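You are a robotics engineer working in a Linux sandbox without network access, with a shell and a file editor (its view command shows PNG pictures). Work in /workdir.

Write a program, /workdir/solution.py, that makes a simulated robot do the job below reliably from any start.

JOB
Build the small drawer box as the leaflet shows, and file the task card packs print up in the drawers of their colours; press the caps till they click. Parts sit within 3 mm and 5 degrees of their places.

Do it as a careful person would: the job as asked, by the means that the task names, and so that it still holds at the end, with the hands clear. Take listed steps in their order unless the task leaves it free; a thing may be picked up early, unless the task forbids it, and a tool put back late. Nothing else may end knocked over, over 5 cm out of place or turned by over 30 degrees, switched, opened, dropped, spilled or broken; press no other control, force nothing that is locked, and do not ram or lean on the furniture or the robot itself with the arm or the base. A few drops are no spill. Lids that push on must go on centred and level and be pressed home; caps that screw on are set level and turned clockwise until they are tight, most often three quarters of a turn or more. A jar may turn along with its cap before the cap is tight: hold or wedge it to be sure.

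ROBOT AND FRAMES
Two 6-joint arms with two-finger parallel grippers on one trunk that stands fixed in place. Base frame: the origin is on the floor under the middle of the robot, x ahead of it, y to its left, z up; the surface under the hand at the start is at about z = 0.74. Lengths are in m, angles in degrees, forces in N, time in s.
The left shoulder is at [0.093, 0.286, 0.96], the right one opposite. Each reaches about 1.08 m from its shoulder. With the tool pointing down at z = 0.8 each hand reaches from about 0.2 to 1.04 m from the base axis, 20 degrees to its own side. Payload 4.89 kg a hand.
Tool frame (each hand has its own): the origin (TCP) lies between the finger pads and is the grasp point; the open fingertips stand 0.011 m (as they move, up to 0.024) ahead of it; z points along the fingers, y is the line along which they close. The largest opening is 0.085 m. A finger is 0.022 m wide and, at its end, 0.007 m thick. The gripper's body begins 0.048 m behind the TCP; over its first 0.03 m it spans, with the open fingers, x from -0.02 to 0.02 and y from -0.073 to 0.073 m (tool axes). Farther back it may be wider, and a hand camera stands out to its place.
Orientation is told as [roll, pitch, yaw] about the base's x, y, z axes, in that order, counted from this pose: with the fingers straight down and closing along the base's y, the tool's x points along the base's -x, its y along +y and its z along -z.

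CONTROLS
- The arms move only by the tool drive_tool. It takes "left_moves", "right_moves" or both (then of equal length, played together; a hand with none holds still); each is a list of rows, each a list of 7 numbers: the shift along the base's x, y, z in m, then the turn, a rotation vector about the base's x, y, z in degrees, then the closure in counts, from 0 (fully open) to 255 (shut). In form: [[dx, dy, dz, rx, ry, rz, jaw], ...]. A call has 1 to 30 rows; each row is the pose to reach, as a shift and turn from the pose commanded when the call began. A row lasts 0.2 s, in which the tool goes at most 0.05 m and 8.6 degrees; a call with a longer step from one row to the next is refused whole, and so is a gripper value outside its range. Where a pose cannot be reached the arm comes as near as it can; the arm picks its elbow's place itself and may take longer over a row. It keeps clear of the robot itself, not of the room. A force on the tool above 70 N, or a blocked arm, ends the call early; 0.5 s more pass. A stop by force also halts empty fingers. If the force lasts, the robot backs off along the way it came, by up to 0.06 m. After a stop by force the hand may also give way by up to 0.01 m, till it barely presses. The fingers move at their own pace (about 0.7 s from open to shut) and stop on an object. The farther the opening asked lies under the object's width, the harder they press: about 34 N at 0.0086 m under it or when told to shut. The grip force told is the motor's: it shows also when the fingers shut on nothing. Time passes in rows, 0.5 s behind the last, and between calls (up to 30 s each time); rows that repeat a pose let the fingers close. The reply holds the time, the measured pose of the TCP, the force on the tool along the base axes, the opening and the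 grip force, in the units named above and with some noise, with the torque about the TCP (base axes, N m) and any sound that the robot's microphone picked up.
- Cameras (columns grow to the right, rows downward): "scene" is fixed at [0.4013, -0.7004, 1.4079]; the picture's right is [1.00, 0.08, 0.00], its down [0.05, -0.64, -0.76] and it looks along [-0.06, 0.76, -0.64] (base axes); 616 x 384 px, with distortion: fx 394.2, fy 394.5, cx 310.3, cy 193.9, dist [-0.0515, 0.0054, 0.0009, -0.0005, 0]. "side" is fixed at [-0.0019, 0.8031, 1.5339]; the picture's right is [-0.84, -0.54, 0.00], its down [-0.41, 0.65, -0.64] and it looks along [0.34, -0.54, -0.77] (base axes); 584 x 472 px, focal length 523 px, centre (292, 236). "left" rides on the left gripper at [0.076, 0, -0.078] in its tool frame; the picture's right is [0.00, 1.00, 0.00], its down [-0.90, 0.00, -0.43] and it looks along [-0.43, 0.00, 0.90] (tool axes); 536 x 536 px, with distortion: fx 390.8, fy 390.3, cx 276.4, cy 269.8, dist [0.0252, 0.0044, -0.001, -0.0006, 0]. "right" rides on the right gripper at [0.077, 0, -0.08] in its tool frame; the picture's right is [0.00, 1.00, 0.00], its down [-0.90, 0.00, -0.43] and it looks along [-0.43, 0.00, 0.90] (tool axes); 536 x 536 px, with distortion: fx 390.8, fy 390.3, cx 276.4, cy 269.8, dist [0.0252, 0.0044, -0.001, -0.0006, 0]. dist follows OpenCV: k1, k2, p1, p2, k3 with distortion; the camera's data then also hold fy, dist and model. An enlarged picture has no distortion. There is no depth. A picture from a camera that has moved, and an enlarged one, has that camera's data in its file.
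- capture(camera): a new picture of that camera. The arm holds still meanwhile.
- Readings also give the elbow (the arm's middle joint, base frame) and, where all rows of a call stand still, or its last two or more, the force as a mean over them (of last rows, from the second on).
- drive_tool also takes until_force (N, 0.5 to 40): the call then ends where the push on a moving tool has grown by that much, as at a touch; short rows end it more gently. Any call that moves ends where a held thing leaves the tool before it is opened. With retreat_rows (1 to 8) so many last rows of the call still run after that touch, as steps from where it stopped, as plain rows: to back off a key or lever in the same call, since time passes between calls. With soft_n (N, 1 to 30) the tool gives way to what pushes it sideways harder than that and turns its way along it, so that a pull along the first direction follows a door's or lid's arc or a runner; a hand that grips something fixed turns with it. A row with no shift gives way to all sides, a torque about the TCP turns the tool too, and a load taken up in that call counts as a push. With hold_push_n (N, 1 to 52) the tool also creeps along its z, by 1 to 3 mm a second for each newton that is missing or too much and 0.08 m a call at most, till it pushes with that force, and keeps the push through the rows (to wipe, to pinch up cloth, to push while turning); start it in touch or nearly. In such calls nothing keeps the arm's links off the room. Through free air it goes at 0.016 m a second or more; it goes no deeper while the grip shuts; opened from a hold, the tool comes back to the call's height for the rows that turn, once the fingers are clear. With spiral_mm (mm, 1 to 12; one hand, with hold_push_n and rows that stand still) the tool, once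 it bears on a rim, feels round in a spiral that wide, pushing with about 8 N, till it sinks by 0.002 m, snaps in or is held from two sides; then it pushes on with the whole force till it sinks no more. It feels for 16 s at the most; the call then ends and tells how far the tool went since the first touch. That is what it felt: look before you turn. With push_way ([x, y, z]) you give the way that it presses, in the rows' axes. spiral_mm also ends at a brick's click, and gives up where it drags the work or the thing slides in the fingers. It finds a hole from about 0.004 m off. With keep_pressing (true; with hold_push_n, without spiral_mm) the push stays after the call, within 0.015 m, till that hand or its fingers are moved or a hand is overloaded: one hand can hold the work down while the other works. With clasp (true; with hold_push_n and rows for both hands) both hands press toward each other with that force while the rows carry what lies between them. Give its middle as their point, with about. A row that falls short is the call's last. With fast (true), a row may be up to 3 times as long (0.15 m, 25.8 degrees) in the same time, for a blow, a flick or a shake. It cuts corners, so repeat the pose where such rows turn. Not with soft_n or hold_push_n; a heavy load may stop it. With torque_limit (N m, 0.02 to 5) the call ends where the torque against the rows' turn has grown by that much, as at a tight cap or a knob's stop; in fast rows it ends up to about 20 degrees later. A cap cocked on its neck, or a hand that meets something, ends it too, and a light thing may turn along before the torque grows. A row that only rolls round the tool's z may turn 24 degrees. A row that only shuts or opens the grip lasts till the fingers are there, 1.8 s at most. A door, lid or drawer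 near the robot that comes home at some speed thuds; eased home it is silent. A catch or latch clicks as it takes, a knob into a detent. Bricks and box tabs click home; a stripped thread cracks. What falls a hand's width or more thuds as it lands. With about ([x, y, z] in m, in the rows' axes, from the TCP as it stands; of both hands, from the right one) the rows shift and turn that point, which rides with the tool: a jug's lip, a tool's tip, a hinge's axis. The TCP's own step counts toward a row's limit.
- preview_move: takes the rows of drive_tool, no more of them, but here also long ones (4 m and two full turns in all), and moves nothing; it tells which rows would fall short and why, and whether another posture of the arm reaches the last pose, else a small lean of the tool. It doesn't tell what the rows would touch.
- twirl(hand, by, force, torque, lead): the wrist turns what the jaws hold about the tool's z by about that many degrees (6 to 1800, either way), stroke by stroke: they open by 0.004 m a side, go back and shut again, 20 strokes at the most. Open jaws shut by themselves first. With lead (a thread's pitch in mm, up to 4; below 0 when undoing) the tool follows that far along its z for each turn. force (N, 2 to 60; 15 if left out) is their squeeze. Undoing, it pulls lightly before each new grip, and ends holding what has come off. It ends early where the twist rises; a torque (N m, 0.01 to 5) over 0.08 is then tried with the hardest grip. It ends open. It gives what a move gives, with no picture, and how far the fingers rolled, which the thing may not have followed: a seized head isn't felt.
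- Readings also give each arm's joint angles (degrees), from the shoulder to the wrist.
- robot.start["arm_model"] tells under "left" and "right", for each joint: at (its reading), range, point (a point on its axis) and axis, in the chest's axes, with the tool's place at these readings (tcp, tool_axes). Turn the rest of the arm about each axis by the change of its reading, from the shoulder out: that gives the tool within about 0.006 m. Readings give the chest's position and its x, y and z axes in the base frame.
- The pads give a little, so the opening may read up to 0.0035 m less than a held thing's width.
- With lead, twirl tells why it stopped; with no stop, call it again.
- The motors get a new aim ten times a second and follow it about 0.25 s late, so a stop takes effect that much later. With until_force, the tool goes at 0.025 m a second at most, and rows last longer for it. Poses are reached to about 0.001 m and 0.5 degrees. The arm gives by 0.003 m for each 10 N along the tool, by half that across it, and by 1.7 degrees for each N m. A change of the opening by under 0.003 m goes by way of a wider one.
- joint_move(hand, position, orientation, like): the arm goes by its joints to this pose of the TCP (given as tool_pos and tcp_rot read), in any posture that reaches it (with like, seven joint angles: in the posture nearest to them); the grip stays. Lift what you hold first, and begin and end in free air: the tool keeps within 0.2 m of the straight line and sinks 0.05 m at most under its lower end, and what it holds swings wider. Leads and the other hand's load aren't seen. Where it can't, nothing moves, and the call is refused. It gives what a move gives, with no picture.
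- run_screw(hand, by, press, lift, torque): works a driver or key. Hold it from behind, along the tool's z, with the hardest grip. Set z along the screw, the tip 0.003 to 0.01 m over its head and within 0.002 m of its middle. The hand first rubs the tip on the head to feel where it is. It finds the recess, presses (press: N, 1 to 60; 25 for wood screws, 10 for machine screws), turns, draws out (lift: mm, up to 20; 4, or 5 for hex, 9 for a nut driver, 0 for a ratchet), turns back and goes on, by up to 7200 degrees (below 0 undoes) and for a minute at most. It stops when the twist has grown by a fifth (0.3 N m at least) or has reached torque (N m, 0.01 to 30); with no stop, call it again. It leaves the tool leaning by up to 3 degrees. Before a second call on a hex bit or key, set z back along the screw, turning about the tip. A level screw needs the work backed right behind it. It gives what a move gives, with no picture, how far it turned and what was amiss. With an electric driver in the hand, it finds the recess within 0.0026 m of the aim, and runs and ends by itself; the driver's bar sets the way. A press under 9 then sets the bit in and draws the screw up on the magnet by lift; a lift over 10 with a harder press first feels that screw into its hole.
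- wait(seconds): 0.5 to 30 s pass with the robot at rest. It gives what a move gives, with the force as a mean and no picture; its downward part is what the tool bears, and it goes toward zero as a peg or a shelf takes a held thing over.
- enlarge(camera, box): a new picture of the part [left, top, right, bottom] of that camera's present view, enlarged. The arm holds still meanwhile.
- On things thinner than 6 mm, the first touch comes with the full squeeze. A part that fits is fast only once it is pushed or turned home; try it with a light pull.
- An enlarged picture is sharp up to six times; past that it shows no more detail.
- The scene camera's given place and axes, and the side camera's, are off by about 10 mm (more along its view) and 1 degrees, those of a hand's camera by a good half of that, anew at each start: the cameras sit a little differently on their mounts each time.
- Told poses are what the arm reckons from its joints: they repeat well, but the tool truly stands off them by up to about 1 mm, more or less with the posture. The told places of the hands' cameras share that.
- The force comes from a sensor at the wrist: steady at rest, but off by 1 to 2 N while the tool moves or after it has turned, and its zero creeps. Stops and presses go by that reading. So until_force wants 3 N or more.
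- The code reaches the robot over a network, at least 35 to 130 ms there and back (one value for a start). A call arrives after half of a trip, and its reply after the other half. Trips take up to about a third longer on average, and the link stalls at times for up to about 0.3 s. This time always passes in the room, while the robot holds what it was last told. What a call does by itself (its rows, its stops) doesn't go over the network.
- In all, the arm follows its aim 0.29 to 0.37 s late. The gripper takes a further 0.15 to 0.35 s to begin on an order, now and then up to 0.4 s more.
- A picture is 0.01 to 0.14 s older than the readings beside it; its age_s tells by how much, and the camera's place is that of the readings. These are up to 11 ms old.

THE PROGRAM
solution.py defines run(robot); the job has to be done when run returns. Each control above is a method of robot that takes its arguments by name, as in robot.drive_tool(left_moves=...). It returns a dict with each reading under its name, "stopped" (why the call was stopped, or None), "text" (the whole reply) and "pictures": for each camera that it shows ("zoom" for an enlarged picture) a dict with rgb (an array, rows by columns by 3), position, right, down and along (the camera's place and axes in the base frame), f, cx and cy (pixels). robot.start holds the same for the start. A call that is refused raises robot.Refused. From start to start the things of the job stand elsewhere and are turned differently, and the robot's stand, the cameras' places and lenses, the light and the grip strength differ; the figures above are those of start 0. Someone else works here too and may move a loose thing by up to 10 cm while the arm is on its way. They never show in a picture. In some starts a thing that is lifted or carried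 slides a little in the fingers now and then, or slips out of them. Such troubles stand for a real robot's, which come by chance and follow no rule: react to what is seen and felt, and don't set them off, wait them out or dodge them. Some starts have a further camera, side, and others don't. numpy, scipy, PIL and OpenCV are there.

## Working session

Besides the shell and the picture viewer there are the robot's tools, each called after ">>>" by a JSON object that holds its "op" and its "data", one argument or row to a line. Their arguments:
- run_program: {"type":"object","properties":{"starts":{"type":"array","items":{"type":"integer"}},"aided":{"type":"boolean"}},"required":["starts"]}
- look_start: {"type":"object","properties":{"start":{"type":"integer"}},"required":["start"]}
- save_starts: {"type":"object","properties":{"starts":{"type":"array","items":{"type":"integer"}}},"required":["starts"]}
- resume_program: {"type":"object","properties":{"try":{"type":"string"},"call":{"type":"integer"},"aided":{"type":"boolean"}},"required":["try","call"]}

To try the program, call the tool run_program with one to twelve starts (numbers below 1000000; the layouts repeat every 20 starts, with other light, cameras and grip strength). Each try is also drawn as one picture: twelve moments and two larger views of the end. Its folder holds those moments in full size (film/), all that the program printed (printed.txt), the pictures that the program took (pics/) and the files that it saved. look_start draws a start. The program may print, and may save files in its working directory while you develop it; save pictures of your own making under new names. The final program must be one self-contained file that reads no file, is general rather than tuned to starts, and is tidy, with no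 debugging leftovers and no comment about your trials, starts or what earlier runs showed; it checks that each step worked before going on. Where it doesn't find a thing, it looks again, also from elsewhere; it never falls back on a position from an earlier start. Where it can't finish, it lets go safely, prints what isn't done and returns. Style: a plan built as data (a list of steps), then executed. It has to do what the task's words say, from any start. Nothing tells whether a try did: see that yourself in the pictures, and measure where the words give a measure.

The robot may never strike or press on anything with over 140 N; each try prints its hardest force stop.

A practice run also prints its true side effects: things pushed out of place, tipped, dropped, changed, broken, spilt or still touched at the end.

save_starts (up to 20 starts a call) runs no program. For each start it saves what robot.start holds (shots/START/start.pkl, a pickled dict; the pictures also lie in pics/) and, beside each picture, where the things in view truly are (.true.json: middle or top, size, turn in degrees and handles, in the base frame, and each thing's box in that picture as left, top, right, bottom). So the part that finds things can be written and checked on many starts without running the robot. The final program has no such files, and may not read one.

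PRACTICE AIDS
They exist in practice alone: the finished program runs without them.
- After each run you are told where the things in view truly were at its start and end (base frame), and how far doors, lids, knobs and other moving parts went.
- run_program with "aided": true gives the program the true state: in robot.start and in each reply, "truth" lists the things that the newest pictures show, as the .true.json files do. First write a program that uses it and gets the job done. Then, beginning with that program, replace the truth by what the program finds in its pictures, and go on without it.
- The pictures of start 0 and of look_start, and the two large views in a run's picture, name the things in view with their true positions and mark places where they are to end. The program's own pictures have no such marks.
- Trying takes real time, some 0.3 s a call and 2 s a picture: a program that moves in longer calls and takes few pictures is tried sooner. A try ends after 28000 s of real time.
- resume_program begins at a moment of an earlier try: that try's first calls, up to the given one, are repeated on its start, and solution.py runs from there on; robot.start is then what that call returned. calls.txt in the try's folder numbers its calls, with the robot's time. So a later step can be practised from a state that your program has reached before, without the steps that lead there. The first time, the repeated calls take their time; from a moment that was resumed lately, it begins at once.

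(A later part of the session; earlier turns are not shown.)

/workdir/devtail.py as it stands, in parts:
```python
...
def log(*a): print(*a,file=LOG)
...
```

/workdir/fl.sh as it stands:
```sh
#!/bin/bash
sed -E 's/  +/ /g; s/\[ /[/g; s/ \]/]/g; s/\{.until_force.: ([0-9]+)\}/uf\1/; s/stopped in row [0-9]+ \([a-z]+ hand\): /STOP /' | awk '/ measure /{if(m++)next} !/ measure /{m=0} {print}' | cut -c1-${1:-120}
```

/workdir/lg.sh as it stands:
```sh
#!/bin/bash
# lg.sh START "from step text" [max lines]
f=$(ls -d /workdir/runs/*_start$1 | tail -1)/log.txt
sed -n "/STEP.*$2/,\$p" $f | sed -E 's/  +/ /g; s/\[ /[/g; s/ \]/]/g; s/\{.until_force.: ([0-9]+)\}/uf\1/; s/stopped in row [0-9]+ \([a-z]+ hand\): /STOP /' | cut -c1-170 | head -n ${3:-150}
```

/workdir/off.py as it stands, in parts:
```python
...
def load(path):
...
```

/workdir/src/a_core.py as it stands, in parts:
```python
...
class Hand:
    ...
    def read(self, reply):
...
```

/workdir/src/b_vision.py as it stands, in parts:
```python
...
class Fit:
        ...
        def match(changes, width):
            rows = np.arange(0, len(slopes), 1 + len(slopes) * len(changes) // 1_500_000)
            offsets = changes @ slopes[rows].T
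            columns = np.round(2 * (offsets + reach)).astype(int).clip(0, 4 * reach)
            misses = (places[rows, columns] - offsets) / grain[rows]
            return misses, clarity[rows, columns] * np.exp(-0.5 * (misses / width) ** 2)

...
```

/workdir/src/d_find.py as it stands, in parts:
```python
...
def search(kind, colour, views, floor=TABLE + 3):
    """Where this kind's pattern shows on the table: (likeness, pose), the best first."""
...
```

```bash
cd /workdir && ./lg.sh 18 "file green pack 1" 60 | ./fl.sh 130 | grep -v route; echo; ./lg.sh 17 "file yellow pack 2" 100 | ./fl.sh 130 | grep -v route | head -70
```

```text
STEP file green pack 1 t=679 cpu=78 call=222
 fit0 close_look id pack s=0.99 n=0 d=[-1.1 0.7 0.3 0.1 4. -0.4] at [411. 180.6 739.7] tilt 0
 #227 approach l [381.2 164.8 834.2] F[-0.8 2.6 1.9] g56.0 
 #228 approach l [385.9 159.8 792.7] F[-1.4 2.9 2.2] g56.0 
 #229 approach l [386.4 160.4 769.7] F[-0.1 0.1 -0.2] g56.0 uf8 
 fit298 stays pack v[55] s=0.93 n=174 d=[0.1 -0.1 -0. 0.2 0. -0.] at [411. 180.5 740.]
 #231 take l [386.4 160.4 769.7] F[0.3 0.3 -0.5] g40.0 
 #232 lift l [386. 160.8 799.1] F[0.2 1.3 -0.9] g40.0 
 fit299 measure pack v[56] s=0.97 n=139 d=[0.1 -0. 0.1 0.2 -0.1 -0.2] at [545.4 163.1 802.4]
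 fit306 settle_flat drawer v[56] s=0.89 n=179 d=[-0.8 0.5 0.1 0. 0. 0.2] at [584.1 189.5 751.4]
 #237 file_pack l [561.6 165.2 836.4] F[-1.8 0.9 0.4] g40.0 
 #238 file_pack l [560.9 165.6 830.4] F[0.5 0.2 0.5] g40.0 uf6 
 #239 file_pack l [561.7 163.6 803.1] F[-0.1 0. -0.7] g40.0 uf4 
 #240 release l [561.8 163.5 803.1] F[-0.1 -0.3 -0.5] g48.8 
 #241 rise l [560.9 162.9 867.5] F[-0.2 0.1 -0.9] g48.8 
 #242 rise l [561.3 163.1 868.5] F[-0.1 -0.2 -0.9] g85.2 
 fit307 shown drawer v[57] s=0.94 n=410 d=[2.8 -5.3 0.6 0.1 -0.1 5.1] at [578.8 186.7 751.7]
 fit308 settle_flat pack v[57] s=0.97 n=163 d=[-1.9 2.4 -0.1 -0. 0. -1.] at [583. 163.4 756.4]
 SEAT file green pack 1 [23.6 2.4 4.4 -0. 0. -1.]
STEP file green pack 2 t=729 cpu=80 call=243
 fit0 close_look id pack s=0.99 n=0 d=[-0.2 0.8 -0.6 0.1 0. 0.2] at [464.4 -149.7 745.4] tilt 0
 #251 approach r [483.8 -175.9 840.4] F[-3.3 0.4 -4.6] g56.4 
 #252 approach r [483. -176.3 799.3] F[-2.7 -0.1 -4.5] g56.4 
 #253 approach r [483.1 -175.8 774.7] F[-0.3 0.3 0.6] g56.4 uf8 
 fit310 stays pack v[59] s=0.99 n=187 d=[-0. 0.1 -0.3 0.3 0.1 0.] at [464.3 -149.6 745.7]
 #255 take r [483. -175.8 775.1] F[-0.3 0.8 1.2] g40.0 
 #256 lift r [483.3 -175.7 804.8] F[-0.1 0. -1.3] g40.0 
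 fit311 measure pack v[60] s=0.93 n=134 d=[-0.1 -0.2 0.4 -0.2 0.3 0.2] at [538.2 208.7 802.2]
 fit318 settle_flat drawer v[60] s=0.76 n=133 d=[0.3 0. 0. 0. 0. -0.] at [578.9 186.4 751.]
 #261 file_pack r [553.6 208.1 836.2] F[2.8 0.8 3.9] g40.0 
 #262 file_pack r [553.8 208.6 828.8] F[0.6 -0.9 -1.] g40.0 uf6 
 #263 file_pack r [553. 210. 802.4] F[-0.4 -0.4 1.1] g40.0 uf4 
 #264 release r [552.9 210.1 802.4] F[-0.7 -0.2 -0.3] g48.8 
 #265 rise r [552.4 211. 867.5] F[-0.6 0.4 -0.2] g48.8 
 #266 rise r [552.4 211.1 867.2] F[0.1 -0.1 -0.3] g85.2 
 fit319 shown drawer v[61] s=0.91 n=384 d=[-0.5 -0.9 0.4 0.2 0.2 -0.3] at [577.9 186.8 751.4]
 fit320 settle_flat pack v[61] s=0.95 n=152 d=[0.9 0.2 -0.1 -0. -0. 0.4] at [575.9 211.3 755.7]
 SEAT file green pack 2 [-24.6 0.2 4.4 -0. -0. 0.4]
STEP centre green pack 1 t=801 cpu=82 call=267

STEP file yellow pack 2 t=1008 cpu=90 call=348
 fit0 close_look id pack s=0.99 n=0 d=[-0.8 0.4 1. -0.2 2.5 -0.] at [420.7 -308.8 746.1] tilt 0
 #353 approach r [393.5 -306. 840.] F[-0.8 -0.1 -0.6] g48.1 
 #354 approach r [393.5 -309.8 798.8] F[0.4 -1. -0.4] g48.1 
 #355 approach r [393.3 -309.8 776.2] F[-0.9 -0.8 -0.6] g48.1 uf8 
 fit330 stays pack v[77] s=0.97 n=177 d=[0. -0.2 0.4 -0.2 0.2 -0.] at [420.5 -308.8 746.4]
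 #357 take r [393.4 -309.8 776.4] F[-0.4 -0.7 -0.1] g40.0 
 #358 lift r [393.6 -309.8 805.4] F[0. 0.4 -1.] g40.0 
 fit331 measure pack v[78] s=0.88 n=142 d=[-0.1 0.1 -0.1 -0.2 0.2 -0.] at [415.5 96.1 833.8]
 fit338 settle_flat drawer v[78] s=0.92 n=158 d=[-0. 0.3 -0. 0. 0. -0.] at [455.3 70.5 783.7]
 #363 file_pack r [434.5 94.7 868.6] F[-0.4 0.7 -1.3] g40.0 
 #364 file_pack r [435.3 93.7 862.4] F[0.6 -0.6 -0.2] g40.0 uf6 
 #365 file_pack r [434.2 96.1 835.7] F[0.1 0. 0.1] g40.0 uf4 
 #366 release r [434.2 96.1 835.7] F[-0.1 -0.1 -0.1] g48.8 
 #367 rise r [434.5 96.4 900.5] F[-0.2 -0.5 -0.1] g48.8 
 #368 rise r [434.5 96.4 900.6] F[0. -0.1 0.1] g84.8 
 fit339 shown drawer v[79] s=0.95 n=396 d=[-0.2 -0.3 0. 0. -0.1 0.] at [455. 70.8 783.7]
 fit340 settle_flat pack v[79] s=0.97 n=156 d=[0.5 -2.5 -0.1 -0. 0. 0.3] at [452.2 95.7 787.9]
 SEAT file yellow pack 2 [-25. -2.5 4.4 -0. 0. 0.3]
STEP centre yellow pack 1 t=1053 cpu=92 call=369
 fit341 shown drawer v[80] s=0.94 n=368 d=[1.3 0.6 -0. -1.2 -0. -0.1] at [455.6 69.4 783.7]
 fit342 settle_flat pack v[80] s=0.87 n=130 d=[-0.1 -0.2 -0.1 0. 0. -0.] at [453.8 43.5 787.9]
 #378 centre_pack l [448.7 51.1 906.5] F[1.4 -0.1 1.9] g7.2 
 #379 centre_pack l [450.6 49.5 841.6] F[0.9 0.5 1.6] g7.2 
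 #380 centre_pack l [450.3 49.5 831.6] F[0.7 0.2 0.9] g7.2 uf3 STOP the force on the tool changed by as much as was asked; the 
 #381 centre_pack l [452. 49.8 831.8] F[-1.8 0.1 3.4] g7.2 
 #382 rise l [452.5 50.3 895.6] F[0. 0.1 -0.2] g7.2 
 #383 rise l [452.5 50.3 895.6] F[0.1 -0.2 -0.2] g85.1 
 fit343 shown drawer v[81] s=0.50 n=195 d=[2.5 -4.8 0.7 0.6 0.1 4.8] at [450.8 66.9 784.2]
 fit344 shown drawer v[84, 82, 83] s=0.69 n=743 d=[5.8 -4.7 -1.1 0.2 0.2 4.8] at [450.9 63.6 782.4]
 FAIL centre yellow pack 1 : Setback('the yellow pack is not to be seen in its drawer') ['centre_pack:1887', 'measure_pack:1827', 
STEP find what has moved t=1110 cpu=94 call=393
 fit0 close_look id pack s=0.85 n=0 d=[3.8 -2.5 -1.3 1.1 1.5 5.1] at [452.8 40.2 786.8] tilt 5
STEP centre yellow pack 1 t=1118 cpu=94 call=399
 fit346 shown drawer v[87] s=0.56 n=225 d=[2.8 -3.8 2.2 2.9 0.2 4.9] at [451.7 66.6 785.7]
 fit347 shown drawer v[90, 88, 89] s=0.75 n=897 d=[5.7 -4.6 -0.5 0.6 0.5 4.8] at [451.1 63.7 783.]
 fit0 close_look id pack s=0.96 n=0 d=[0.3 2.7 0.9 -0.2 -1.8 -4.2] at [453.3 34.5 787.1] tilt 5
 #413 centre_pack l [378.6 -78.8 1040.4] F[1.1 0. -0.9] g8.5 
 #414 centre_pack l [447.5 40. 839.6] F[0.6 -0.1 0.2] g8.5 
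 #415 centre_pack l [447.8 39.3 831.6] F[0. -0.2 0.6] g8.5 uf3 STOP the force on the tool changed by as much as was asked; the 
 #416 centre_pack l [448.3 42.4 831.7] F[-0.6 -1.5 3.3] g8.5 
 #417 rise l [449. 43.2 895.2] F[-0.8 -0.1 -0.5] g8.5 
 #418 rise l [449.1 43.2 895.3] F[-0.3 0. -0.6] g85.1 
 fit349 shown drawer v[91] s=0.71 n=241 d=[5.6 -2. 1.8 0.9 -0.3 2.7] at [449.4 57.9 784.6]
 fit350 shown drawer v[92, 93, 94] s=0.88 n=953 d=[8.2 -2.3 0.5 0. -0.1 2.6] at [449.4 55.3 783.3]
 fit0 close_look id pack s=0.99 n=0 d=[-1.9 -0.7 -0.5 0.6 0.1 0.2] at [452.5 31.9 787.3] tilt 5
 SEAT centre yellow pack 1 [23.6 0.4 4. 0.6 0.1 0.2]
STEP start the yellow drawer on its runners t=1181 cpu=97 call=429
 fit352 close_look drawer v[95] s=0.75 n=265 d=[-0.7 -0.2 0.3 0.9 0.3 0.1] at [449.2 56. 783.5]
 #435 approach l [397.3 72.4 877.3] F[-1.1 -0.6 -2.1] g22.3 
 #436 approach l [398.7 72.2 850.1] F[-1.1 -0.6 -2.4] g22.3 
 #437 approach l [400.4 72.5 825.2] F[-1.4 0.2 2.3] g22.3 uf8 STOP the force on the tool changed by as much as was asked; the c 
 #438 rise l [394.7 71.6 889.3] F[0. 0.2 0.] g22.3 
 #439 rise l [394.7 71.8 889.5] F[0.2 0. -0.2] g85.1 
 FAIL start the yellow drawer on its runners : Setback('the yellow drawer is not where it was seen') ['start_drawer:1794', 'lay_as
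STEP find what has moved t=1202 cpu=98 call=439
 fit353 close_look drawer v[96, 97] s=0.49 n=329 d=[4.3 -4.2 -1.4 1.9 0.5 2.1] at [451. 66.6 783.6]
 fit354 sweep drawer x1 s=0.88 n=1465 d=[0.4 -0.4 -0.2 -0.4 -0.3 -0.1] at [448.8 55.6 783.3]
STEP start the yellow drawer on its runners t=1233 cpu=100 call=457
 fit355 close_look drawer v[102] s=0.90 n=285 d=[0.6 0.4 0.2 0.5 -0.1 -0.1] at [449.3 55. 783.6]
 #462 approach l [396.4 72.2 876.7] F[-0.4 -2.8 -5.4] g22.0 
 #463 approach l [397.9 72.2 850.6] F[-0.3 -2.8 -5.8] g22.0 
 #464 approach l [400.6 72. 824.9] F[-1.7 -0.2 1.8] g22.3 uf8 STOP the force on the tool changed by as much as was asked; the c 
 #465 rise l [394.2 71.2 889.] F[-0.6 0. -0.9] g22.0 
 #466 rise l [394.2 71.1 889.1] F[-0.5 0.3 -0.7] g85.1 
```

```bash
cd /workdir && cat tr.py; cat > /tmp/q.py <<'E'
import pickle,sys
R=sys.argv[1]
for n in sys.argv[3:]:
    d=pickle.load(open(f'/workdir/runs/{R}/v/{n}.pkl','rb'))
    print(n,[(x['name'][:14],[round(c*1000,1) for c in x['centre']],x.get('yaw',x.get('turn')),x['tilt']) for x in d['truth'] if 'frame' in x['name'] or sys.argv[2] in x['name']])
E
python3 /tmp/q.py 038_start17 yellow 78 79 80 81 82 87 90 91 92; python3 /tmp/q.py 038_start18 green 53 56 57 60 61 62 63; S=400 python3 sf.py 038_start17 v80 v81 v87 v91
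```

```text
# tr.py RUN words views... : truth at these views
import sys,pickle,glob
R=sorted(glob.glob(f'/workdir/runs/{sys.argv[1]}'))[-1]
for n in sys.argv[3:]:
    t=pickle.load(open(f'{R}/v/{n}.pkl','rb'))['truth']
    for x in t or []:
        if any(w in x['name'] for w in sys.argv[2].split(',')): print(n,x['name'],{k:v for k,v in x.items() if k not in('name','box','boxes','size')})
78 [('drawer box fra', [513.0, 71.0, 818.0], -90.0, 0), ('yellow card dr', [446.0, 70.0, 797.0], -90.0, 5), ('yellow task ca', [453.0, 44.0, 797.0], -90.0, 5), ('yellow task ca', [417.0, 96.0, 842.0], -90.0, 12)]
79 [('drawer box fra', [513.0, 71.0, 818.0], -90.0, 0), ('yellow card dr', [446.0, 70.0, 797.0], -90.0, 5), ('yellow task ca', [453.0, 44.0, 796.0], -90.0, 5), ('yellow task ca', [452.0, 95.0, 796.0], -90.0, 5)]
80 [('drawer box fra', [513.0, 71.0, 818.0], -90.0, 0), ('yellow card dr', [446.0, 70.0, 797.0], -90.0, 5), ('yellow task ca', [453.0, 44.0, 796.0], -90.0, 5), ('yellow task ca', [452.0, 95.0, 796.0], -90.0, 5)]
81 [('drawer box fra', [509.0, 66.0, 818.0], -86.0, 0), ('yellow card dr', [441.0, 60.0, 797.0], -85.0, 5), ('yellow task ca', [452.0, 35.0, 797.0], -84.0, 5), ('yellow task ca', [444.0, 85.0, 796.0], -85.0, 5)]
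82 [('drawer box fra', [509.0, 66.0, 818.0], -86.0, 0), ('yellow card dr', [441.0, 60.0, 797.0], -85.0, 5), ('yellow task ca', [452.0, 35.0, 797.0], -84.0, 5), ('yellow task ca', [444.0, 85.0, 796.0], -85.0, 5)]
87 [('drawer box fra', [509.0, 66.0, 818.0], -86.0, 0), ('yellow card dr', [441.0, 60.0, 797.0], -85.0, 5), ('yellow task ca', [452.0, 35.0, 797.0], -84.0, 5), ('yellow task ca', [444.0, 85.0, 796.0], -85.0, 5)]
90 [('drawer box fra', [509.0, 66.0, 818.0], -86.0, 0), ('yellow card dr', [441.0, 60.0, 797.0], -85.0, 5), ('yellow task ca', [452.0, 35.0, 797.0], -84.0, 5), ('yellow task ca', [444.0, 85.0, 796.0], -85.0, 5)]
91 [('drawer box fra', [507.0, 64.0, 818.0], -84.0, 0), ('yellow card dr', [439.0, 55.0, 797.0], -83.0, 5), ('yellow task ca', [451.0, 33.0, 797.0], -82.0, 5), ('yellow task ca', [441.0, 79.0, 796.0], -82.0, 5)]
92 [('drawer box fra', [507.0, 64.0, 818.0], -84.0, 0), ('yellow card dr', [439.0, 55.0, 797.0], -83.0, 5), ('yellow task ca', [451.0, 33.0, 797.0], -82.0, 5), ('yellow task ca', [441.0, 79.0, 796.0], -82.0, 5)]
53 [('drawer box fra', [642.0, 189.0, 818.0], -90.0, 0), ('green card dra', [574.0, 189.0, 766.0], -90.0, 3), ('green task car', [465.0, -150.0, 755.0], 36.0, 0), ('green task car', [410.0, 180.0, 749.0], -51.0, 0)]
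56 [('drawer box fra', [642.0, 189.0, 818.0], -90.0, 0), ('green card dra', [574.0, 189.0, 766.0], -90.0, 3), ('green task car', [465.0, -150.0, 755.0], 36.0, 0), ('green task car', [547.0, 163.0, 811.0], -91.0, 14)]
57 [('drawer box fra', [642.0, 189.0, 818.0], -90.0, 0), ('green card dra', [569.0, 186.0, 765.0], -85.0, 3), ('green task car', [465.0, -150.0, 755.0], 36.0, 0), ('green task car', [582.0, 163.0, 765.0], -86.0, 3)]
60 [('drawer box fra', [642.0, 189.0, 818.0], -90.0, 0), ('green card dra', [569.0, 186.0, 765.0], -85.0, 3), ('green task car', [540.0, 209.0, 811.0], -85.0, 15), ('green task car', [582.0, 163.0, 765.0], -86.0, 3)]
61 [('drawer box fra', [642.0, 189.0, 818.0], -90.0, 0), ('green card dra', [569.0, 186.0, 765.0], -85.0, 3), ('green task car', [576.0, 212.0, 765.0], -85.0, 3), ('green task car', [582.0, 164.0, 765.0], -86.0, 3)]
62 [('drawer box fra', [642.0, 189.0, 818.0], -90.0, 0), ('green card dra', [569.0, 186.0, 765.0], -85.0, 3), ('green task car', [576.0, 211.0, 765.0], -85.0, 3), ('green task car', [582.0, 164.0, 765.0], -86.0, 3)]
63 [('drawer box fra', [642.0, 190.0, 818.0], -88.0, 0), ('green card dra', [569.0, 184.0, 765.0], -83.0, 3), ('green task car', [575.0, 209.0, 765.0], -82.0, 3), ('green task car', [582.0, 161.0, 765.0], -83.0, 3)]
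```

View /workdir/v/a.jpg

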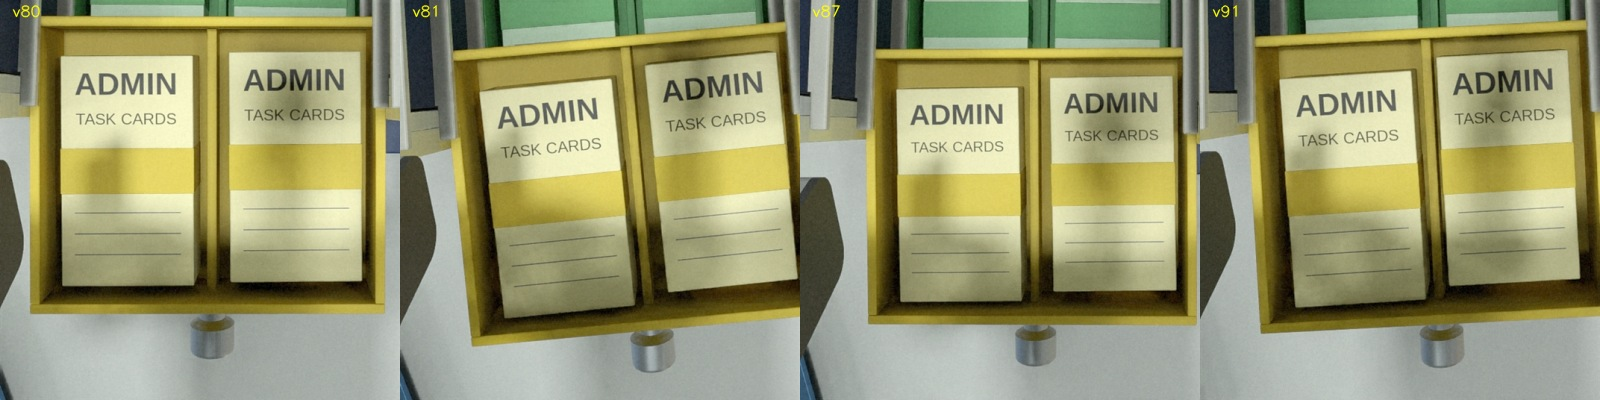

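```bash
cd /workdir && cat > /tmp/q2.py <<'E'
import re,glob
import numpy as np
for R in sorted(glob.glob('/workdir/runs/03[58]_*')):
    L=open(R+'/log.txt').read().split('STEP ')
    out=[]
    for s in L:
        if s.startswith('file') and ' release ' in s:
            a,b=s.split(' release ',1)[0],s.rsplit(' release ',1)[1]
            m=re.search(r'shown drawer.*?d=\[(.*?)\]',b); p=re.search(r'SEAT.*\[(.*?)\]',b)
            if not m: continue
            d=np.array(m.group(1).split(),float); z=float(re.match(r'\w \[(.*?)\]',b).group(1).split()[2])
            P=np.array(p.group(1).split(),float) if p else np.zeros(6)
            out.append(f"{s[5]}{b[0]} z{(z-800)%33:.1f} {'**' if np.hypot(*d[:2])>1.8 else ''}({d[0]:.0f},{d[1]:.0f},{d[5]:.0f}) p({abs(P[0])-25.5:.1f},{P[1]:.1f})")
        if s.startswith('centre'):
            m=re.findall(r'shown drawer.*?d=\[(.*?)\]',s.split(' rise ')[-1]) if ' rise ' in s else None
            if m: d=np.array(m[0].split(),float); out.append(f"C{s[7]}{'**' if np.hypot(*d[:2])>1.8 else ''}({d[0]:.0f},{d[1]:.0f},{d[5]:.0f})")
    print(R[14:],' | '.join(out))
E
python3 /tmp/q2.py
```

```text
035_start10 gr z5.6 (-0,-0,-0) p(0.7,0.5) | gr z4.5 (0,-0,0) p(0.8,0.8) | yr z1.7 (-0,0,-0) p(0.6,-0.7) | yr z1.2 (-0,-0,0) p(-0.4,-0.8) | pr z2.0 (-0,0,-0) p(-0.5,-1.2) | pr z0.4 (-0,0,0) p(-0.1,-0.3) | Cp(0,0,0) | br z5.9 (0,0,-0) p(0.2,-0.1) | br z5.6 (-0,0,-0) p(-0.3,0.5)
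035_start11 
035_start4 gr z4.2 (0,-0,-0) p(-0.3,1.5) | gr z5.4 (-0,-0,-0) p(0.1,1.4)
035_start6 gr z5.7 (-0,-0,-0) p(-0.5,1.6) | gr z6.9 (1,-1,-0) p(0.4,1.1) | yr z2.0 (-0,-0,-0) p(-0.1,-0.2) | yr z1.1 (-0,-0,0) p(0.4,-0.2) | pl z3.5 (0,0,0) p(0.3,-1.3) | pr z1.8 (-0,0,0) p(-0.2,-0.4) | Cp(0,0,0) | br z6.0 (0,-0,-0) p(0.5,-0.0) | br z5.9 (-0,0,0) p(-0.1,0.4)
035_start7 gr z5.3 (0,0,0) p(-0.3,0.9) | gr z4.8 (-0,-0,0) p(0.2,0.8) | yr z1.6 (-0,0,-0) p(0.5,-1.0) | yr z1.1 (0,-0,0) p(0.3,-0.0) | pr z11.6 (0,0,-0) p(0.6,-0.1) | pr z1.2 (0,-0,-0) p(-0.6,-0.4) | bl z5.6 (-0,-0,-0) p(0.8,1.6) | br z5.5 (0,0,0) p(0.9,0.8)
035_start9 gr z5.4 (0,-0,-0) p(-0.1,0.7) | gr z6.4 (0,0,0) p(0.8,-0.0) | yr z1.3 (-0,0,-0) p(0.5,-0.2) | yr z0.6 (-0,0,0) p(1.1,-0.0) | pr z1.2 (-0,0,-0) p(0.1,-1.2) | pr z2.6 (-0,-0,-0) p(0.3,-1.1) | br z5.7 (-0,0,0) p(0.5,0.9) | br z7.2 (-0,0,-0) p(0.2,-0.5)
038_start12 gr z3.1 (-0,-0,-0) p(0.1,1.2) | gr z3.9 (-0,0,0) p(0.4,0.6) | yr z2.0 (-0,0,-0) p(-1.0,-0.7) | yr z11.4 (0,-0,-0) p(0.2,-3.8) | Cy**(6,-3,3) | Cy**(-3,-6,-4)
038_start13 gr z3.4 (0,-0,-0) p(-0.7,1.4) | gr z5.8 (0,0,0) p(0.2,-0.3) | yl z1.8 (-0,-0,-0) p(-0.4,-1.0) | yl z12.6 (0,-0,-0) p(-0.7,-1.9) | Cy(-0,-0,0) | Cy(0,0,0) | pl z1.4 (-0,-0,-0) p(0.3,-0.5) | pr z2.4 (0,0,0) p(0.2,-0.9) | br z5.8 (-0,-0,-0) p(-0.2,0.7) | bl z5.2 (0,-0,-0) p(0.4,-0.1)
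038_start14 gr z6.2 (-0,-0,0) p(1.0,0.8) | gr z4.9 (0,-0,0) p(0.7,1.2) | yr z1.1 (-0,0,-0) p(0.0,-0.7) | yr z0.6 (0,-0,-0) p(0.1,-1.1) | Cy**(-4,-2,-2) | Cy**(3,-4,4) | pr z2.0 (-0,0,-0) p(0.2,-1.2) | pr z1.5 (0,-0,0) p(0.5,-0.5) | Cp(0,0,0) | br z6.6 (-0,-0,-0) p(0.7,-0.0) | br z5.5 (-0,-0,-0) p(1.1,1.1)
038_start15 gr z4.3 (1,-0,0) p(-1.2,2.0) | gr z5.5 (-0,-0,-0) p(0.2,0.8) | yl z3.7 (-0,1,-0) p(0.6,-1.5) | yr z2.3 (-0,-0,0) p(0.0,0.3) | Cy**(4,-4,5)
038_start16 gr z5.7 (-0,0,0) p(-0.1,0.4) | gr z3.9 (0,0,0) p(1.0,0.3) | yr z1.7 (-0,0,-0) p(0.6,-0.6) | yr z0.7 (0,0,-0) p(-0.6,-0.2) | pr z2.4 (-0,1,-0) p(-0.5,-1.5) | pr z1.6 (0,1,-0) p(0.3,-0.6) | Cp(-0,0,0) | br z6.1 (-0,0,-0) p(0.7,0.3) | bl z6.0 (0,0,0) p(0.1,-1.4)
038_start17 gr z4.5 (0,-0,-0) p(-0.6,-0.1) | gr z5.6 (-1,-1,0) p(0.5,0.5) | yr z1.9 (0,-0,-0) p(0.5,-1.3) | yr z2.7 (-0,-0,0) p(-0.5,-2.5) | Cy**(2,-5,5) | Cy**(6,-2,3)
038_start18 gl z3.1 **(3,-5,5) p(-1.9,2.4) | gr z2.4 (-0,-1,-0) p(-0.9,0.2) | Cg**(2,-0,2)
038_start4 gr z3.7 (0,-0,-0) p(0.6,1.1) | gr z5.1 (0,-1,-1) p(0.6,1.2) | yr z1.3 (0,0,-0) p(-0.2,-0.2) | yl z12.3 (-0,-0,-0) p(0.2,-3.1) | Cy**(-4,-4,-4) | pr z2.8 (0,0,-0) p(-0.3,-0.6) | pl z2.4 (0,-0,0) p(0.5,-1.4) | Cp(-0,0,-0) | br z6.0 (-0,0,0) p(0.9,0.9) | bl z6.6 (-0,0,0) p(-1.0,0.6)
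```

```bash
cd /workdir && ./lg.sh 12 "file yellow pack 2" 30 | ./fl.sh 130 | grep -v route | head -19; echo; ./lg.sh 14 "stand the frame" 60 | ./fl.sh 130 | head -40
```

```text
STEP file yellow pack 2 t=1165 cpu=130 call=405
 fit0 close_look id pack s=0.99 n=0 d=[0.4 0.4 -0.4 0. 0. -0.1] at [364.1 -463.3 739.6] tilt 0
 #410 approach r [341.3 -467.8 835.] F[-0.1 0.6 0.9] g56.4 
 #411 approach r [342.9 -467.4 792.9] F[-0.3 0.3 1.1] g56.4 
 #412 approach r [342.5 -467.9 769.6] F[0.7 -0.6 -0.1] g56.4 uf8 
 fit460 stays pack v[89] s=0.98 n=185 d=[-0. 0. -0.2 -0.1 0. 0.] at [364.1 -463.2 739.8]
 #414 take r [342.6 -468. 769.6] F[0. -0.2 0.1] g40.1 
 #415 lift r [342.4 -468.2 799.8] F[-0.7 -0.5 -0.9] g40.1 
 fit461 measure pack v[90] s=0.95 n=138 d=[-0.1 0.1 -0.3 -0.3 0. 0.4] at [371.2 53.3 833.7]
 fit468 settle_flat drawer v[90] s=0.90 n=117 d=[0.2 -0.2 -0. 0. 0. 0.2] at [410.6 27.6 783.7]
 #420 file_pack r [395.3 51.5 878.6] F[-0.6 -0.4 -1.5] g40.1 
 #421 file_pack r [396.6 51.1 872.] F[0.3 0.4 0.4] g40.1 uf6 
 #422 file_pack r [396. 52.7 844.3] F[0.1 -0.5 -0.1] g40.1 uf4 
 #423 release r [396. 52.7 844.4] F[-0.6 0. 0.2] g48.7 
 #424 rise r [395.7 52.3 909.7] F[0.1 -0.1 -0.4] g48.7 
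 #425 rise r [395.6 52.3 909.8] F[0. 0.1 -0.8] g85.2 
 fit469 shown drawer v[91] s=0.92 n=388 d=[0.2 -0.2 0.2 0.1 -0.2 -0.1] at [410.4 27.4 783.8]
 fit470 settle_flat pack v[91] s=0.96 n=161 d=[-0.2 -3.8 -0.1 -0. -0. -0.2] at [406.1 53.1 787.8]
 SEAT file yellow pack 2 [-25.7 -3.8 4.4 -0. -0. -0.2]

STEP stand the frame with its front to the robot t=269 cpu=54 call=64
 #67 route r [366.7 -7.7 831.8] F[1.3 1.2 -2.1] g85.1 
 fit0 close_look id pack s=0.97 n=0 d=[-0.5 -0. -0.5 -0.1 0.2 0.1] at [367.6 -7.8 739.5] tilt 0
 #69 approach r [366.7 -7.7 831.9] F[1.5 1.6 -2.2] g56.2 
 #70 approach r [367.9 -8.1 793.1] F[1.7 1.6 -1.4] g55.9 
 #71 approach r [366.7 -7.6 766.8] F[0. -0.5 -0.4] g55.9 uf8 
 fit206 stays pack v[21] s=0.97 n=182 d=[0.3 0. -0.4 -0.1 0. 0.1] at [367.3 -7.7 739.6]
 #73 take r [366.7 -7.6 766.9] F[-0.3 -0.4 -0.4] g39.9 
 #74 lift r [367.7 -8.1 796.8] F[-0.3 -1.2 -0.9] g39.9 
 #76 route r [345.9 -203.6 812.5] F[-1.3 -1.6 0.6] g39.9 
 fit207 measure pack v[22] s=1.00 n=145 d=[-0. 0.2 -0.8 0.2 0. -0.] at [345.9 -203.7 785.1]
 #78 lay_down r [346.3 -204.2 803.] F[-1.3 -1.6 0.5] g39.9 
 #79 lay_down r [346.6 -203.8 773.1] F[-0.5 0.3 0.3] g39.9 uf5 STOP the force on the tool changed by as much as was asked; the 
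 #80 release r [346.6 -203.8 773.1] F[-0.7 0. 0.] g54.0 
 #81 rise r [346.5 -203.9 837.9] F[-0.6 0.2 -0.3] g54.0 
 #82 rise r [346.6 -203.8 838.] F[-0.2 0.2 -0.3] g84.7 
 fit0 close_look id pack s=0.99 n=0 d=[0.1 -0.3 -0.2 0. 0.2 0.3] at [346.7 -203.8 745.8] tilt 0
 #86 route r [481.5 -72.2 939.5] F[0.2 0.6 -0.1] g84.7 
 fit215 close_look frame v[24] s=0.93 n=665 d=[0.6 -0.3 -0.1 -0.1 -0.1 0.1] at [507.4 -6. 739.4]
 #88 approach r [481.4 -72.2 939.5] F[-0.3 0.4 0.] g33.8 
 #89 approach r [482.4 -71.6 931.2] F[-0.2 0.3 -0.1] g33.8 
 #90 approach r [481.7 -72.5 874.7] F[-0.3 0.5 0.3] g33.8 uf8 
 fit216 stays frame v[25] s=0.86 n=403 d=[-0.1 0.4 0.1 -0. 0.1 -0.1] at [507.8 -5.8 739.5]
 #92 take r [481.7 -72.4 874.8] F[-0.4 0.5 0.3] g10.3 
 #93 lift r [481.6 -73.1 904.8] F[0.2 -0.3 -4.] g10.3 
 #95 route r [447.5 -54.4 915.3] F[-0.8 -0.4 -3.6] g10.3 
 fit217 measure frame v[26] s=0.85 n=344 d=[1.4 -13.8 -4.8 -6.9 -0.6 0.1] at [474.8 4.1 775.7]
 #97 lay_down r [444.1 -53.4 905.1] F[-0.4 -0.1 -3.3] g10.3 
 #98 lay_down r [444.4 -54.5 884.6] F[-0.3 0. -2.9] g10.3 uf5 STOP the force on the tool changed by as much as was asked; the 
 #99 release r [444.4 -54.6 884.7] F[0.3 -0.8 0.1] g24.3 
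 #100 rise r [444.5 -55. 950.1] F[-0.2 -0.2 0.2] g24.3 
 #101 rise r [444.6 -55. 950.1] F[-0.7 -0.6 0.1] g85.1 
 fit224 close_look frame v[27] s=0.39 n=303 d=[-0.3 0.7 -0.9 0.4 -0. -0.5] at [488.3 4.9 739.1]
 FAIL stand the frame with its front to the robot : Setback('the frame does not lie where it was put') ['stand_frame:1744', 'lay_d
STEP find what has moved t=334 cpu=60 call=102
 #104 route r [289.7 -850.7 1079.4] F[-0.9 -1.3 1.3] g85.1 
 #106 route l [456. -9.4 1083.4] F[-0.6 -0.4 0.3] g85.1 
 #109 route l [610.9 79.8 1042.6] F[0.9 -0.8 -2.] g85.1 
 #112 route l [483.9 149.5 1042.7] F[-0.6 -1.7 -0.8] g85.1 
 #115 route l [483.2 -29.1 1083.3] F[-1.2 -2.1 1.4] g85.1 
```

```bash
cd /workdir && ./lg.sh 14 "press on cap 3" 130 | ./fl.sh 140 | grep -v route | sed -n '9,60p'
```

```text
 fit609 measure cap v[179] s=0.84 n=56 d=[0.1 0.2 0.6 -0. -0.2 -0.] at [452.9 -62.8 908.2]
 fit616 aim frame v[180] s=0.83 n=10 d=[-0.3 0.1 -0. 0. 0. -0.] at [482.5 3.1 739.5]
 #865 feel_in l [453.5 -63.4 935.9] F[-0.2 -0.6 -0.6] g15.6 uf10 
 #866 feel_in l [452.9 -62.5 930.1] F[-0.4 -0.2 0.5] g15.6 uf8 
 #867 feel_in l [453. -63.6 924.2] F[0.2 0.6 0.] g15.6 uf8 
 #868 feel_in l [452.5 -62.9 917.1] F[0.4 -0.5 0.2] g15.6 uf5 
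 #869 press_cap l [452.9 -63.2 914.3] F[-1.1 0.3 -0.1] g15.6 uf14 STOP the force on the tool changed by as much as was asked; the {'heard': 
 #870 release l [452.2 -62.5 914.] F[-0.3 0. -0.4] g29.6 
 #871 rise l [452.2 -62.3 978.8] F[0. 0. -0.2] g29.6 
 #872 rise l [452.3 -62.3 978.8] F[0. 0. -0.1] g85.1 
 fit617 check_seated cap v[181] s=0.58 n=64 d=[0.2 -0. 1. -0.1 -0.1 0.] at [441.8 -57.1 887.5]
 fit618 check_seated frame v[182] s=1.00 n=96 d=[0.1 0.3 -2.3 0.6 -0.3 0.4] at [482.8 2.9 737.2]
 fit619 <lambda> cap v[182, 184, 183] s=0.97 n=246 d=[0.1 0.9 3.1 -0.4 0. -0.] at [441.7 -57.3 887.1]
 fit620 <lambda> cap v[182, 184, 183] s=0.97 n=246 d=[0.1 0.9 3.1 -0.4 0. -0.] at [441.7 -57.3 887.1]
 fit621 check_seated cap v[182, 184, 183] s=0.97 n=246 d=[0.1 0.9 3.1 -0.4 0. -0.] at [441.7 -57.3 887.1]
 FAIL press on cap 3 : Setback('the cap does not sit in its place') ['press_cap:1960', 'leave_seated:1668', 'check_seated:1683']
STEP press on cap 3 t=2218 cpu=149 call=884
 fit623 close_look id cap s=0.91 n=80 d=[0.4 -0.3 0.6 -0.3 -0. -0.] at [441.2 -57.5 887.7] tilt 0
 #889 approach r [442. -57.6 980.2] F[-1.3 -0.1 1.1] g31.5 
 #890 approach r [440.7 -57.6 938.1] F[-1.4 -0.8 1.1] g31.5 
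 #891 approach r [440.9 -57.2 915.6] F[-0.4 0.3 0.4] g31.5 uf8 
 fit637 stays cap v[186] s=0.70 n=55 d=[-0.2 0. -0.3 0.4 -0.1 0.5] at [441.3 -57.4 887.4]
 #893 take r [440.8 -57.4 915.6] F[0.1 -0.8 0.5] g15.6 
 #894 lift r [440.9 -57.3 945.3] F[0.1 -0.1 0.] g15.6 {'heard': 'pop'} 
 fit638 measure cap v[187] s=0.98 n=44 d=[0.1 -0.1 0.2 -0. -0.1 -0.] at [452.9 -49.3 913.1]
 fit645 aim frame v[188] s=0.84 n=399 d=[0.1 -0.3 0.4 -0.3 0.3 -0.4] at [482.4 2.9 737.6]
 #899 feel_in r [440.6 -57.8 935.9] F[0.4 -0.4 0.1] g15.6 uf10 
 #900 feel_in r [440.8 -57.5 928.9] F[-0.2 0.2 -0.1] g15.6 uf8 
 #901 feel_in r [439.8 -58.4 923.7] F[-0.2 -0.1 -0.4] g15.6 uf8 
 #902 feel_in r [440.8 -57.5 916.9] F[-0.6 -0.3 -0.1] g15.6 uf5 
 #903 press_cap r [440.6 -57.9 915.6] F[-2. -2.2 -0.1] g15.6 uf14 STOP the force on the tool changed by as much as was asked; the {'heard': 
 #904 release r [441.4 -57. 915.6] F[0.7 -0.6 -0.2] g29.6 
 #905 rise r [440.9 -57.8 981.4] F[0.4 -0.4 -0.6] g29.6 
 #906 rise r [440.9 -57.8 981.3] F[0.2 -0.2 -0.1] g84.7 
 fit646 check_seated cap v[189] s=0.96 n=72 d=[0.3 0. 3.1 -0.1 0.1 0.] at [441.1 -57.7 887.7]
 fit647 check_seated frame v[190, 192] s=0.95 n=405 d=[0.1 0.9 2.4 0.4 0.1 -0.] at [482.5 2.7 740.1]
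 fit648 <lambda> cap v[190, 192, 191] s=0.99 n=233 d=[-0.5 0.5 0.6 -0.3 -0.2 0.] at [441.4 -57.3 887.2]
 fit649 <lambda> cap v[190, 192, 191] s=1.00 n=234 d=[-0.8 0.5 -2.5 -0.3 -0.3 0.] at [441.4 -57.3 887.2]
 fit650 check_seated cap v[190, 192, 191] s=1.00 n=234 d=[-0.8 0.5 -2.5 -0.3 -0.3 0.] at [441.4 -57.3 887.2]
 SEAT press on cap 3 [58.3 -42. 147.6 -0.3 -0.2 0.]
STEP press on cap 4 t=2293 cpu=154 call=916
 fit651 close_look id cap s=0.95 n=84 d=[0.1 0.1 0.2 0.3 0.1 0.] at [685.8 428.7 740.2] tilt 0
 #923 approach l [686.7 428.5 833.5] F[-1.6 0. 1.7] g31.5 
 #924 approach l [685.3 428.7 789.7] F[-1.6 -0.4 1.4] g31.5 
 #925 approach l [685.7 429.1 768.4] F[-0.4 0.2 0.2] g31.5 uf8 
 fit666 stays cap v[194] s=0.82 n=75 d=[-0.6 -0.2 -0.7 -0.2 -0.3 -0.4] at [686.4 428.9 739.3]
 #927 take l [685.7 429.1 768.4] F[-0.4 0.6 -0.1] g15.2 
 #928 lift l [685.8 429.3 798.8] F[0.1 0.1 -0.7] g15.2 
 fit667 measure cap v[195] s=0.98 n=41 d=[0.2 0. 0.7 -0. 0.3 0.] at [449.8 52.6 915.2]
 fit674 aim frame v[196] s=0.89 n=422 d=[-0.1 -0.1 -0.5 -0.3 -0.1 -0.1] at [482.4 2.8 739.5]
 #933 feel_in l [437.7 60.5 937.7] F[0.1 -0.2 -0.2] g15.2 uf10 
 #934 feel_in l [437.8 60.6 931.2] F[0.4 -0.9 0.6] g15.2 uf8 
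```

```bash
cd /workdir && ./lg.sh 13 "shut the yellow" 80 | ./fl.sh 140 | grep -v route | sed -n '1,36p'; ./lg.sh 4 "start the yellow" 80 | ./fl.sh 140 | grep -v route | sed -n '9,20p'
```

```text
STEP shut the yellow drawer t=1368 cpu=136 call=474
 fit488 sweep frame x1 s=0.93 n=752 d=[0.8 -0.5 -1.1 -0. -0.3 0.] at [486.8 142.2 738.9]
 fit489 measure_drawer drawer v[102, 103] s=0.92 n=789 d=[0.1 0.2 -1.8 -0.2 0.1 0.1] at [430.4 141.7 782.4]
 fit490 settle_flat pack v[102, 103] s=1.00 n=355 d=[0.1 -0. -0. 0. 0. -0.1] at [430.5 116.2 786.8]
 fit491 settle_flat pack v[102, 103] s=0.98 n=401 d=[-0.2 -0. -0. 0. 0. 0.1] at [430.6 167.2 786.6]
 #485 shut_drawer l [349.5 143.4 851.] F[-0.3 -0.4 -0.1] g35.5 
 #486 shut_drawer l [354.2 143. 801.1] F[0.2 0.2 0.] g35.5 uf10 
 #487 shut_drawer l [379. 143. 816.6] F[-0.6 -0.2 -0.3] g35.5 uf6 
 #488 shut_drawer l [415.2 142.8 820.7] F[-0.3 -1. -0.9] g35.5 
 #489 shut_drawer l [423.3 142.2 820.8] F[-1.1 1. 0.8] g35.5 uf6 
 #490 shut_drawer l [410.3 142.6 821.] F[0.4 0.6 0.4] g35.5 
 fit492 shut_drawer drawer v[104] s=0.93 n=276 d=[0.6 1.7 0.3 0.3 -0.3 -0.] at [487.8 141.9 785.3]
 #492 shut_drawer l [392.4 143.3 818.9] F[0.4 0.6 0.4] g35.5 
 #493 rise l [391.8 143.5 884.3] F[0.3 1. 0.3] g35.5 
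 #494 rise l [391.8 143.5 884.4] F[-0.1 0.8 0.2] g85.2 
 fit493 sweep frame x1 s=0.81 n=1252 d=[-0.1 1.5 0.7 0.4 -0.2 -0.1] at [488.4 142.5 740.7]
 fit494 measure_drawer drawer v[105, 106] s=0.71 n=467 d=[0.3 -1.2 -0. -0.3 0.2 0.2] at [487.6 141.8 785.3]
 FAIL shut the yellow drawer : Setback('the yellow drawer is not to be seen in its place') ['shut_drawer:1929', 'measure_drawer:1628', 'lose
STEP find what has moved t=1424 cpu=139 call=501
 fit495 close_look drawer v[107, 108] s=0.26 n=206 d=[1.6 4.8 1.3 0.2 -0. 0.1] at [434.7 141.4 786.3]
 fit496 sweep drawer x1 s=0.84 n=848 d=[-0.3 -1.2 -0.4 -0.3 0.7 0.4] at [487.6 142.5 784.9]
STEP start the pink drawer on its runners t=1457 cpu=140 call=519
 fit497 sweep frame x1 s=0.88 n=1389 d=[0.4 -0.6 0.8 -0.1 -0.3 -0.] at [487.2 142.3 740.8]
 fit498 close_look drawer v[115] s=0.94 n=455 d=[-0.5 -0.6 1. 0.2 -0.1 -0.] at [632.3 414.5 744.]
 #531 approach l [599.2 389. 843.6] F[-1.8 0. 1.3] g22.4 
 #532 approach l [596.3 389.7 811.9] F[-2.4 0.1 1.5] g22.4 
 #533 approach l [593.6 389.7 779.] F[0.3 0.3 0.1] g22.4 uf8 
 fit499 stays drawer v[116] s=0.92 n=314 d=[-0.3 -0.3 -0.5 -0. -0.4 0.1] at [631.9 414.7 743.5]
 #535 take l [593.6 389.7 778.9] F[0.2 0.1 -0.1] g2.7 
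 #536 lift l [594.2 389.6 809.2] F[0.1 0.2 -1.1] g2.7 
 fit500 measure drawer v[117] s=0.86 n=266 d=[0.4 0.2 -2.5 -0. -4.2 -0.1] at [365.4 143.2 827.]
 #540 start_drawer l [339. 123.7 843.5] F[0.3 0.3 -0.7] g2.7 
 #541 start_drawer l [386.3 118.4 851.4] F[0.4 0.6 -0.7] g2.7 uf14 
 fit507 stays frame v[118] s=0.89 n=74 d=[-0.2 0.8 -0.5 0.3 -0.3 0.1] at [488.1 142.9 739.5]
 #543 release l [386.3 118.3 851.4] F[0.2 0.3 0.1] g16.8 
 #544 rise l [386. 118.5 916.9] F[-0.3 -0.2 -0.4] g16.8 
 #302 lift l [325.6 518.3 806.8] F[0. -0.5 -1.7] g2.7 
 fit305 measure drawer v[66] s=0.86 n=240 d=[-0. -0. 0.5 0.3 0.1 -0.] at [610.4 513.7 781.2]
 #306 lay_down l [608. 513. 800.8] F[0.2 -0.3 -0.2] g2.7 
 #307 lay_down l [608.5 513.1 771.5] F[-0.3 -0.3 0.1] g2.7 uf5 STOP the force on the tool changed by as much as was asked; the 
 #308 release l [608.5 513.1 771.5] F[-0.2 0. -0.5] g16.8 
 #309 rise l [608.6 513.3 836.5] F[-1.1 -0.1 -1.2] g16.8 
 #310 rise l [608.6 513.4 836.7] F[-0.9 0. -1.6] g85.3 
 fit312 close_look drawer v[67] s=0.92 n=437 d=[-0.2 0.5 0.2 0.1 -0.1 -0.] at [610.7 514.1 740.2]
 fit313 close_look drawer v[68] s=0.94 n=429 d=[0.1 0.1 0.3 0.2 0.1 0.] at [610.8 514.1 740.3]
 #316 approach l [579.2 477.1 836.8] F[-1.3 -1.5 -0.1] g22.4 
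 #317 approach l [579.9 477.5 803.2] F[-1. -1.7 0.5] g22.4 
 #318 approach l [579.5 477.1 772.1] F[0.1 0.3 -0.1] g22.4 uf8 
```

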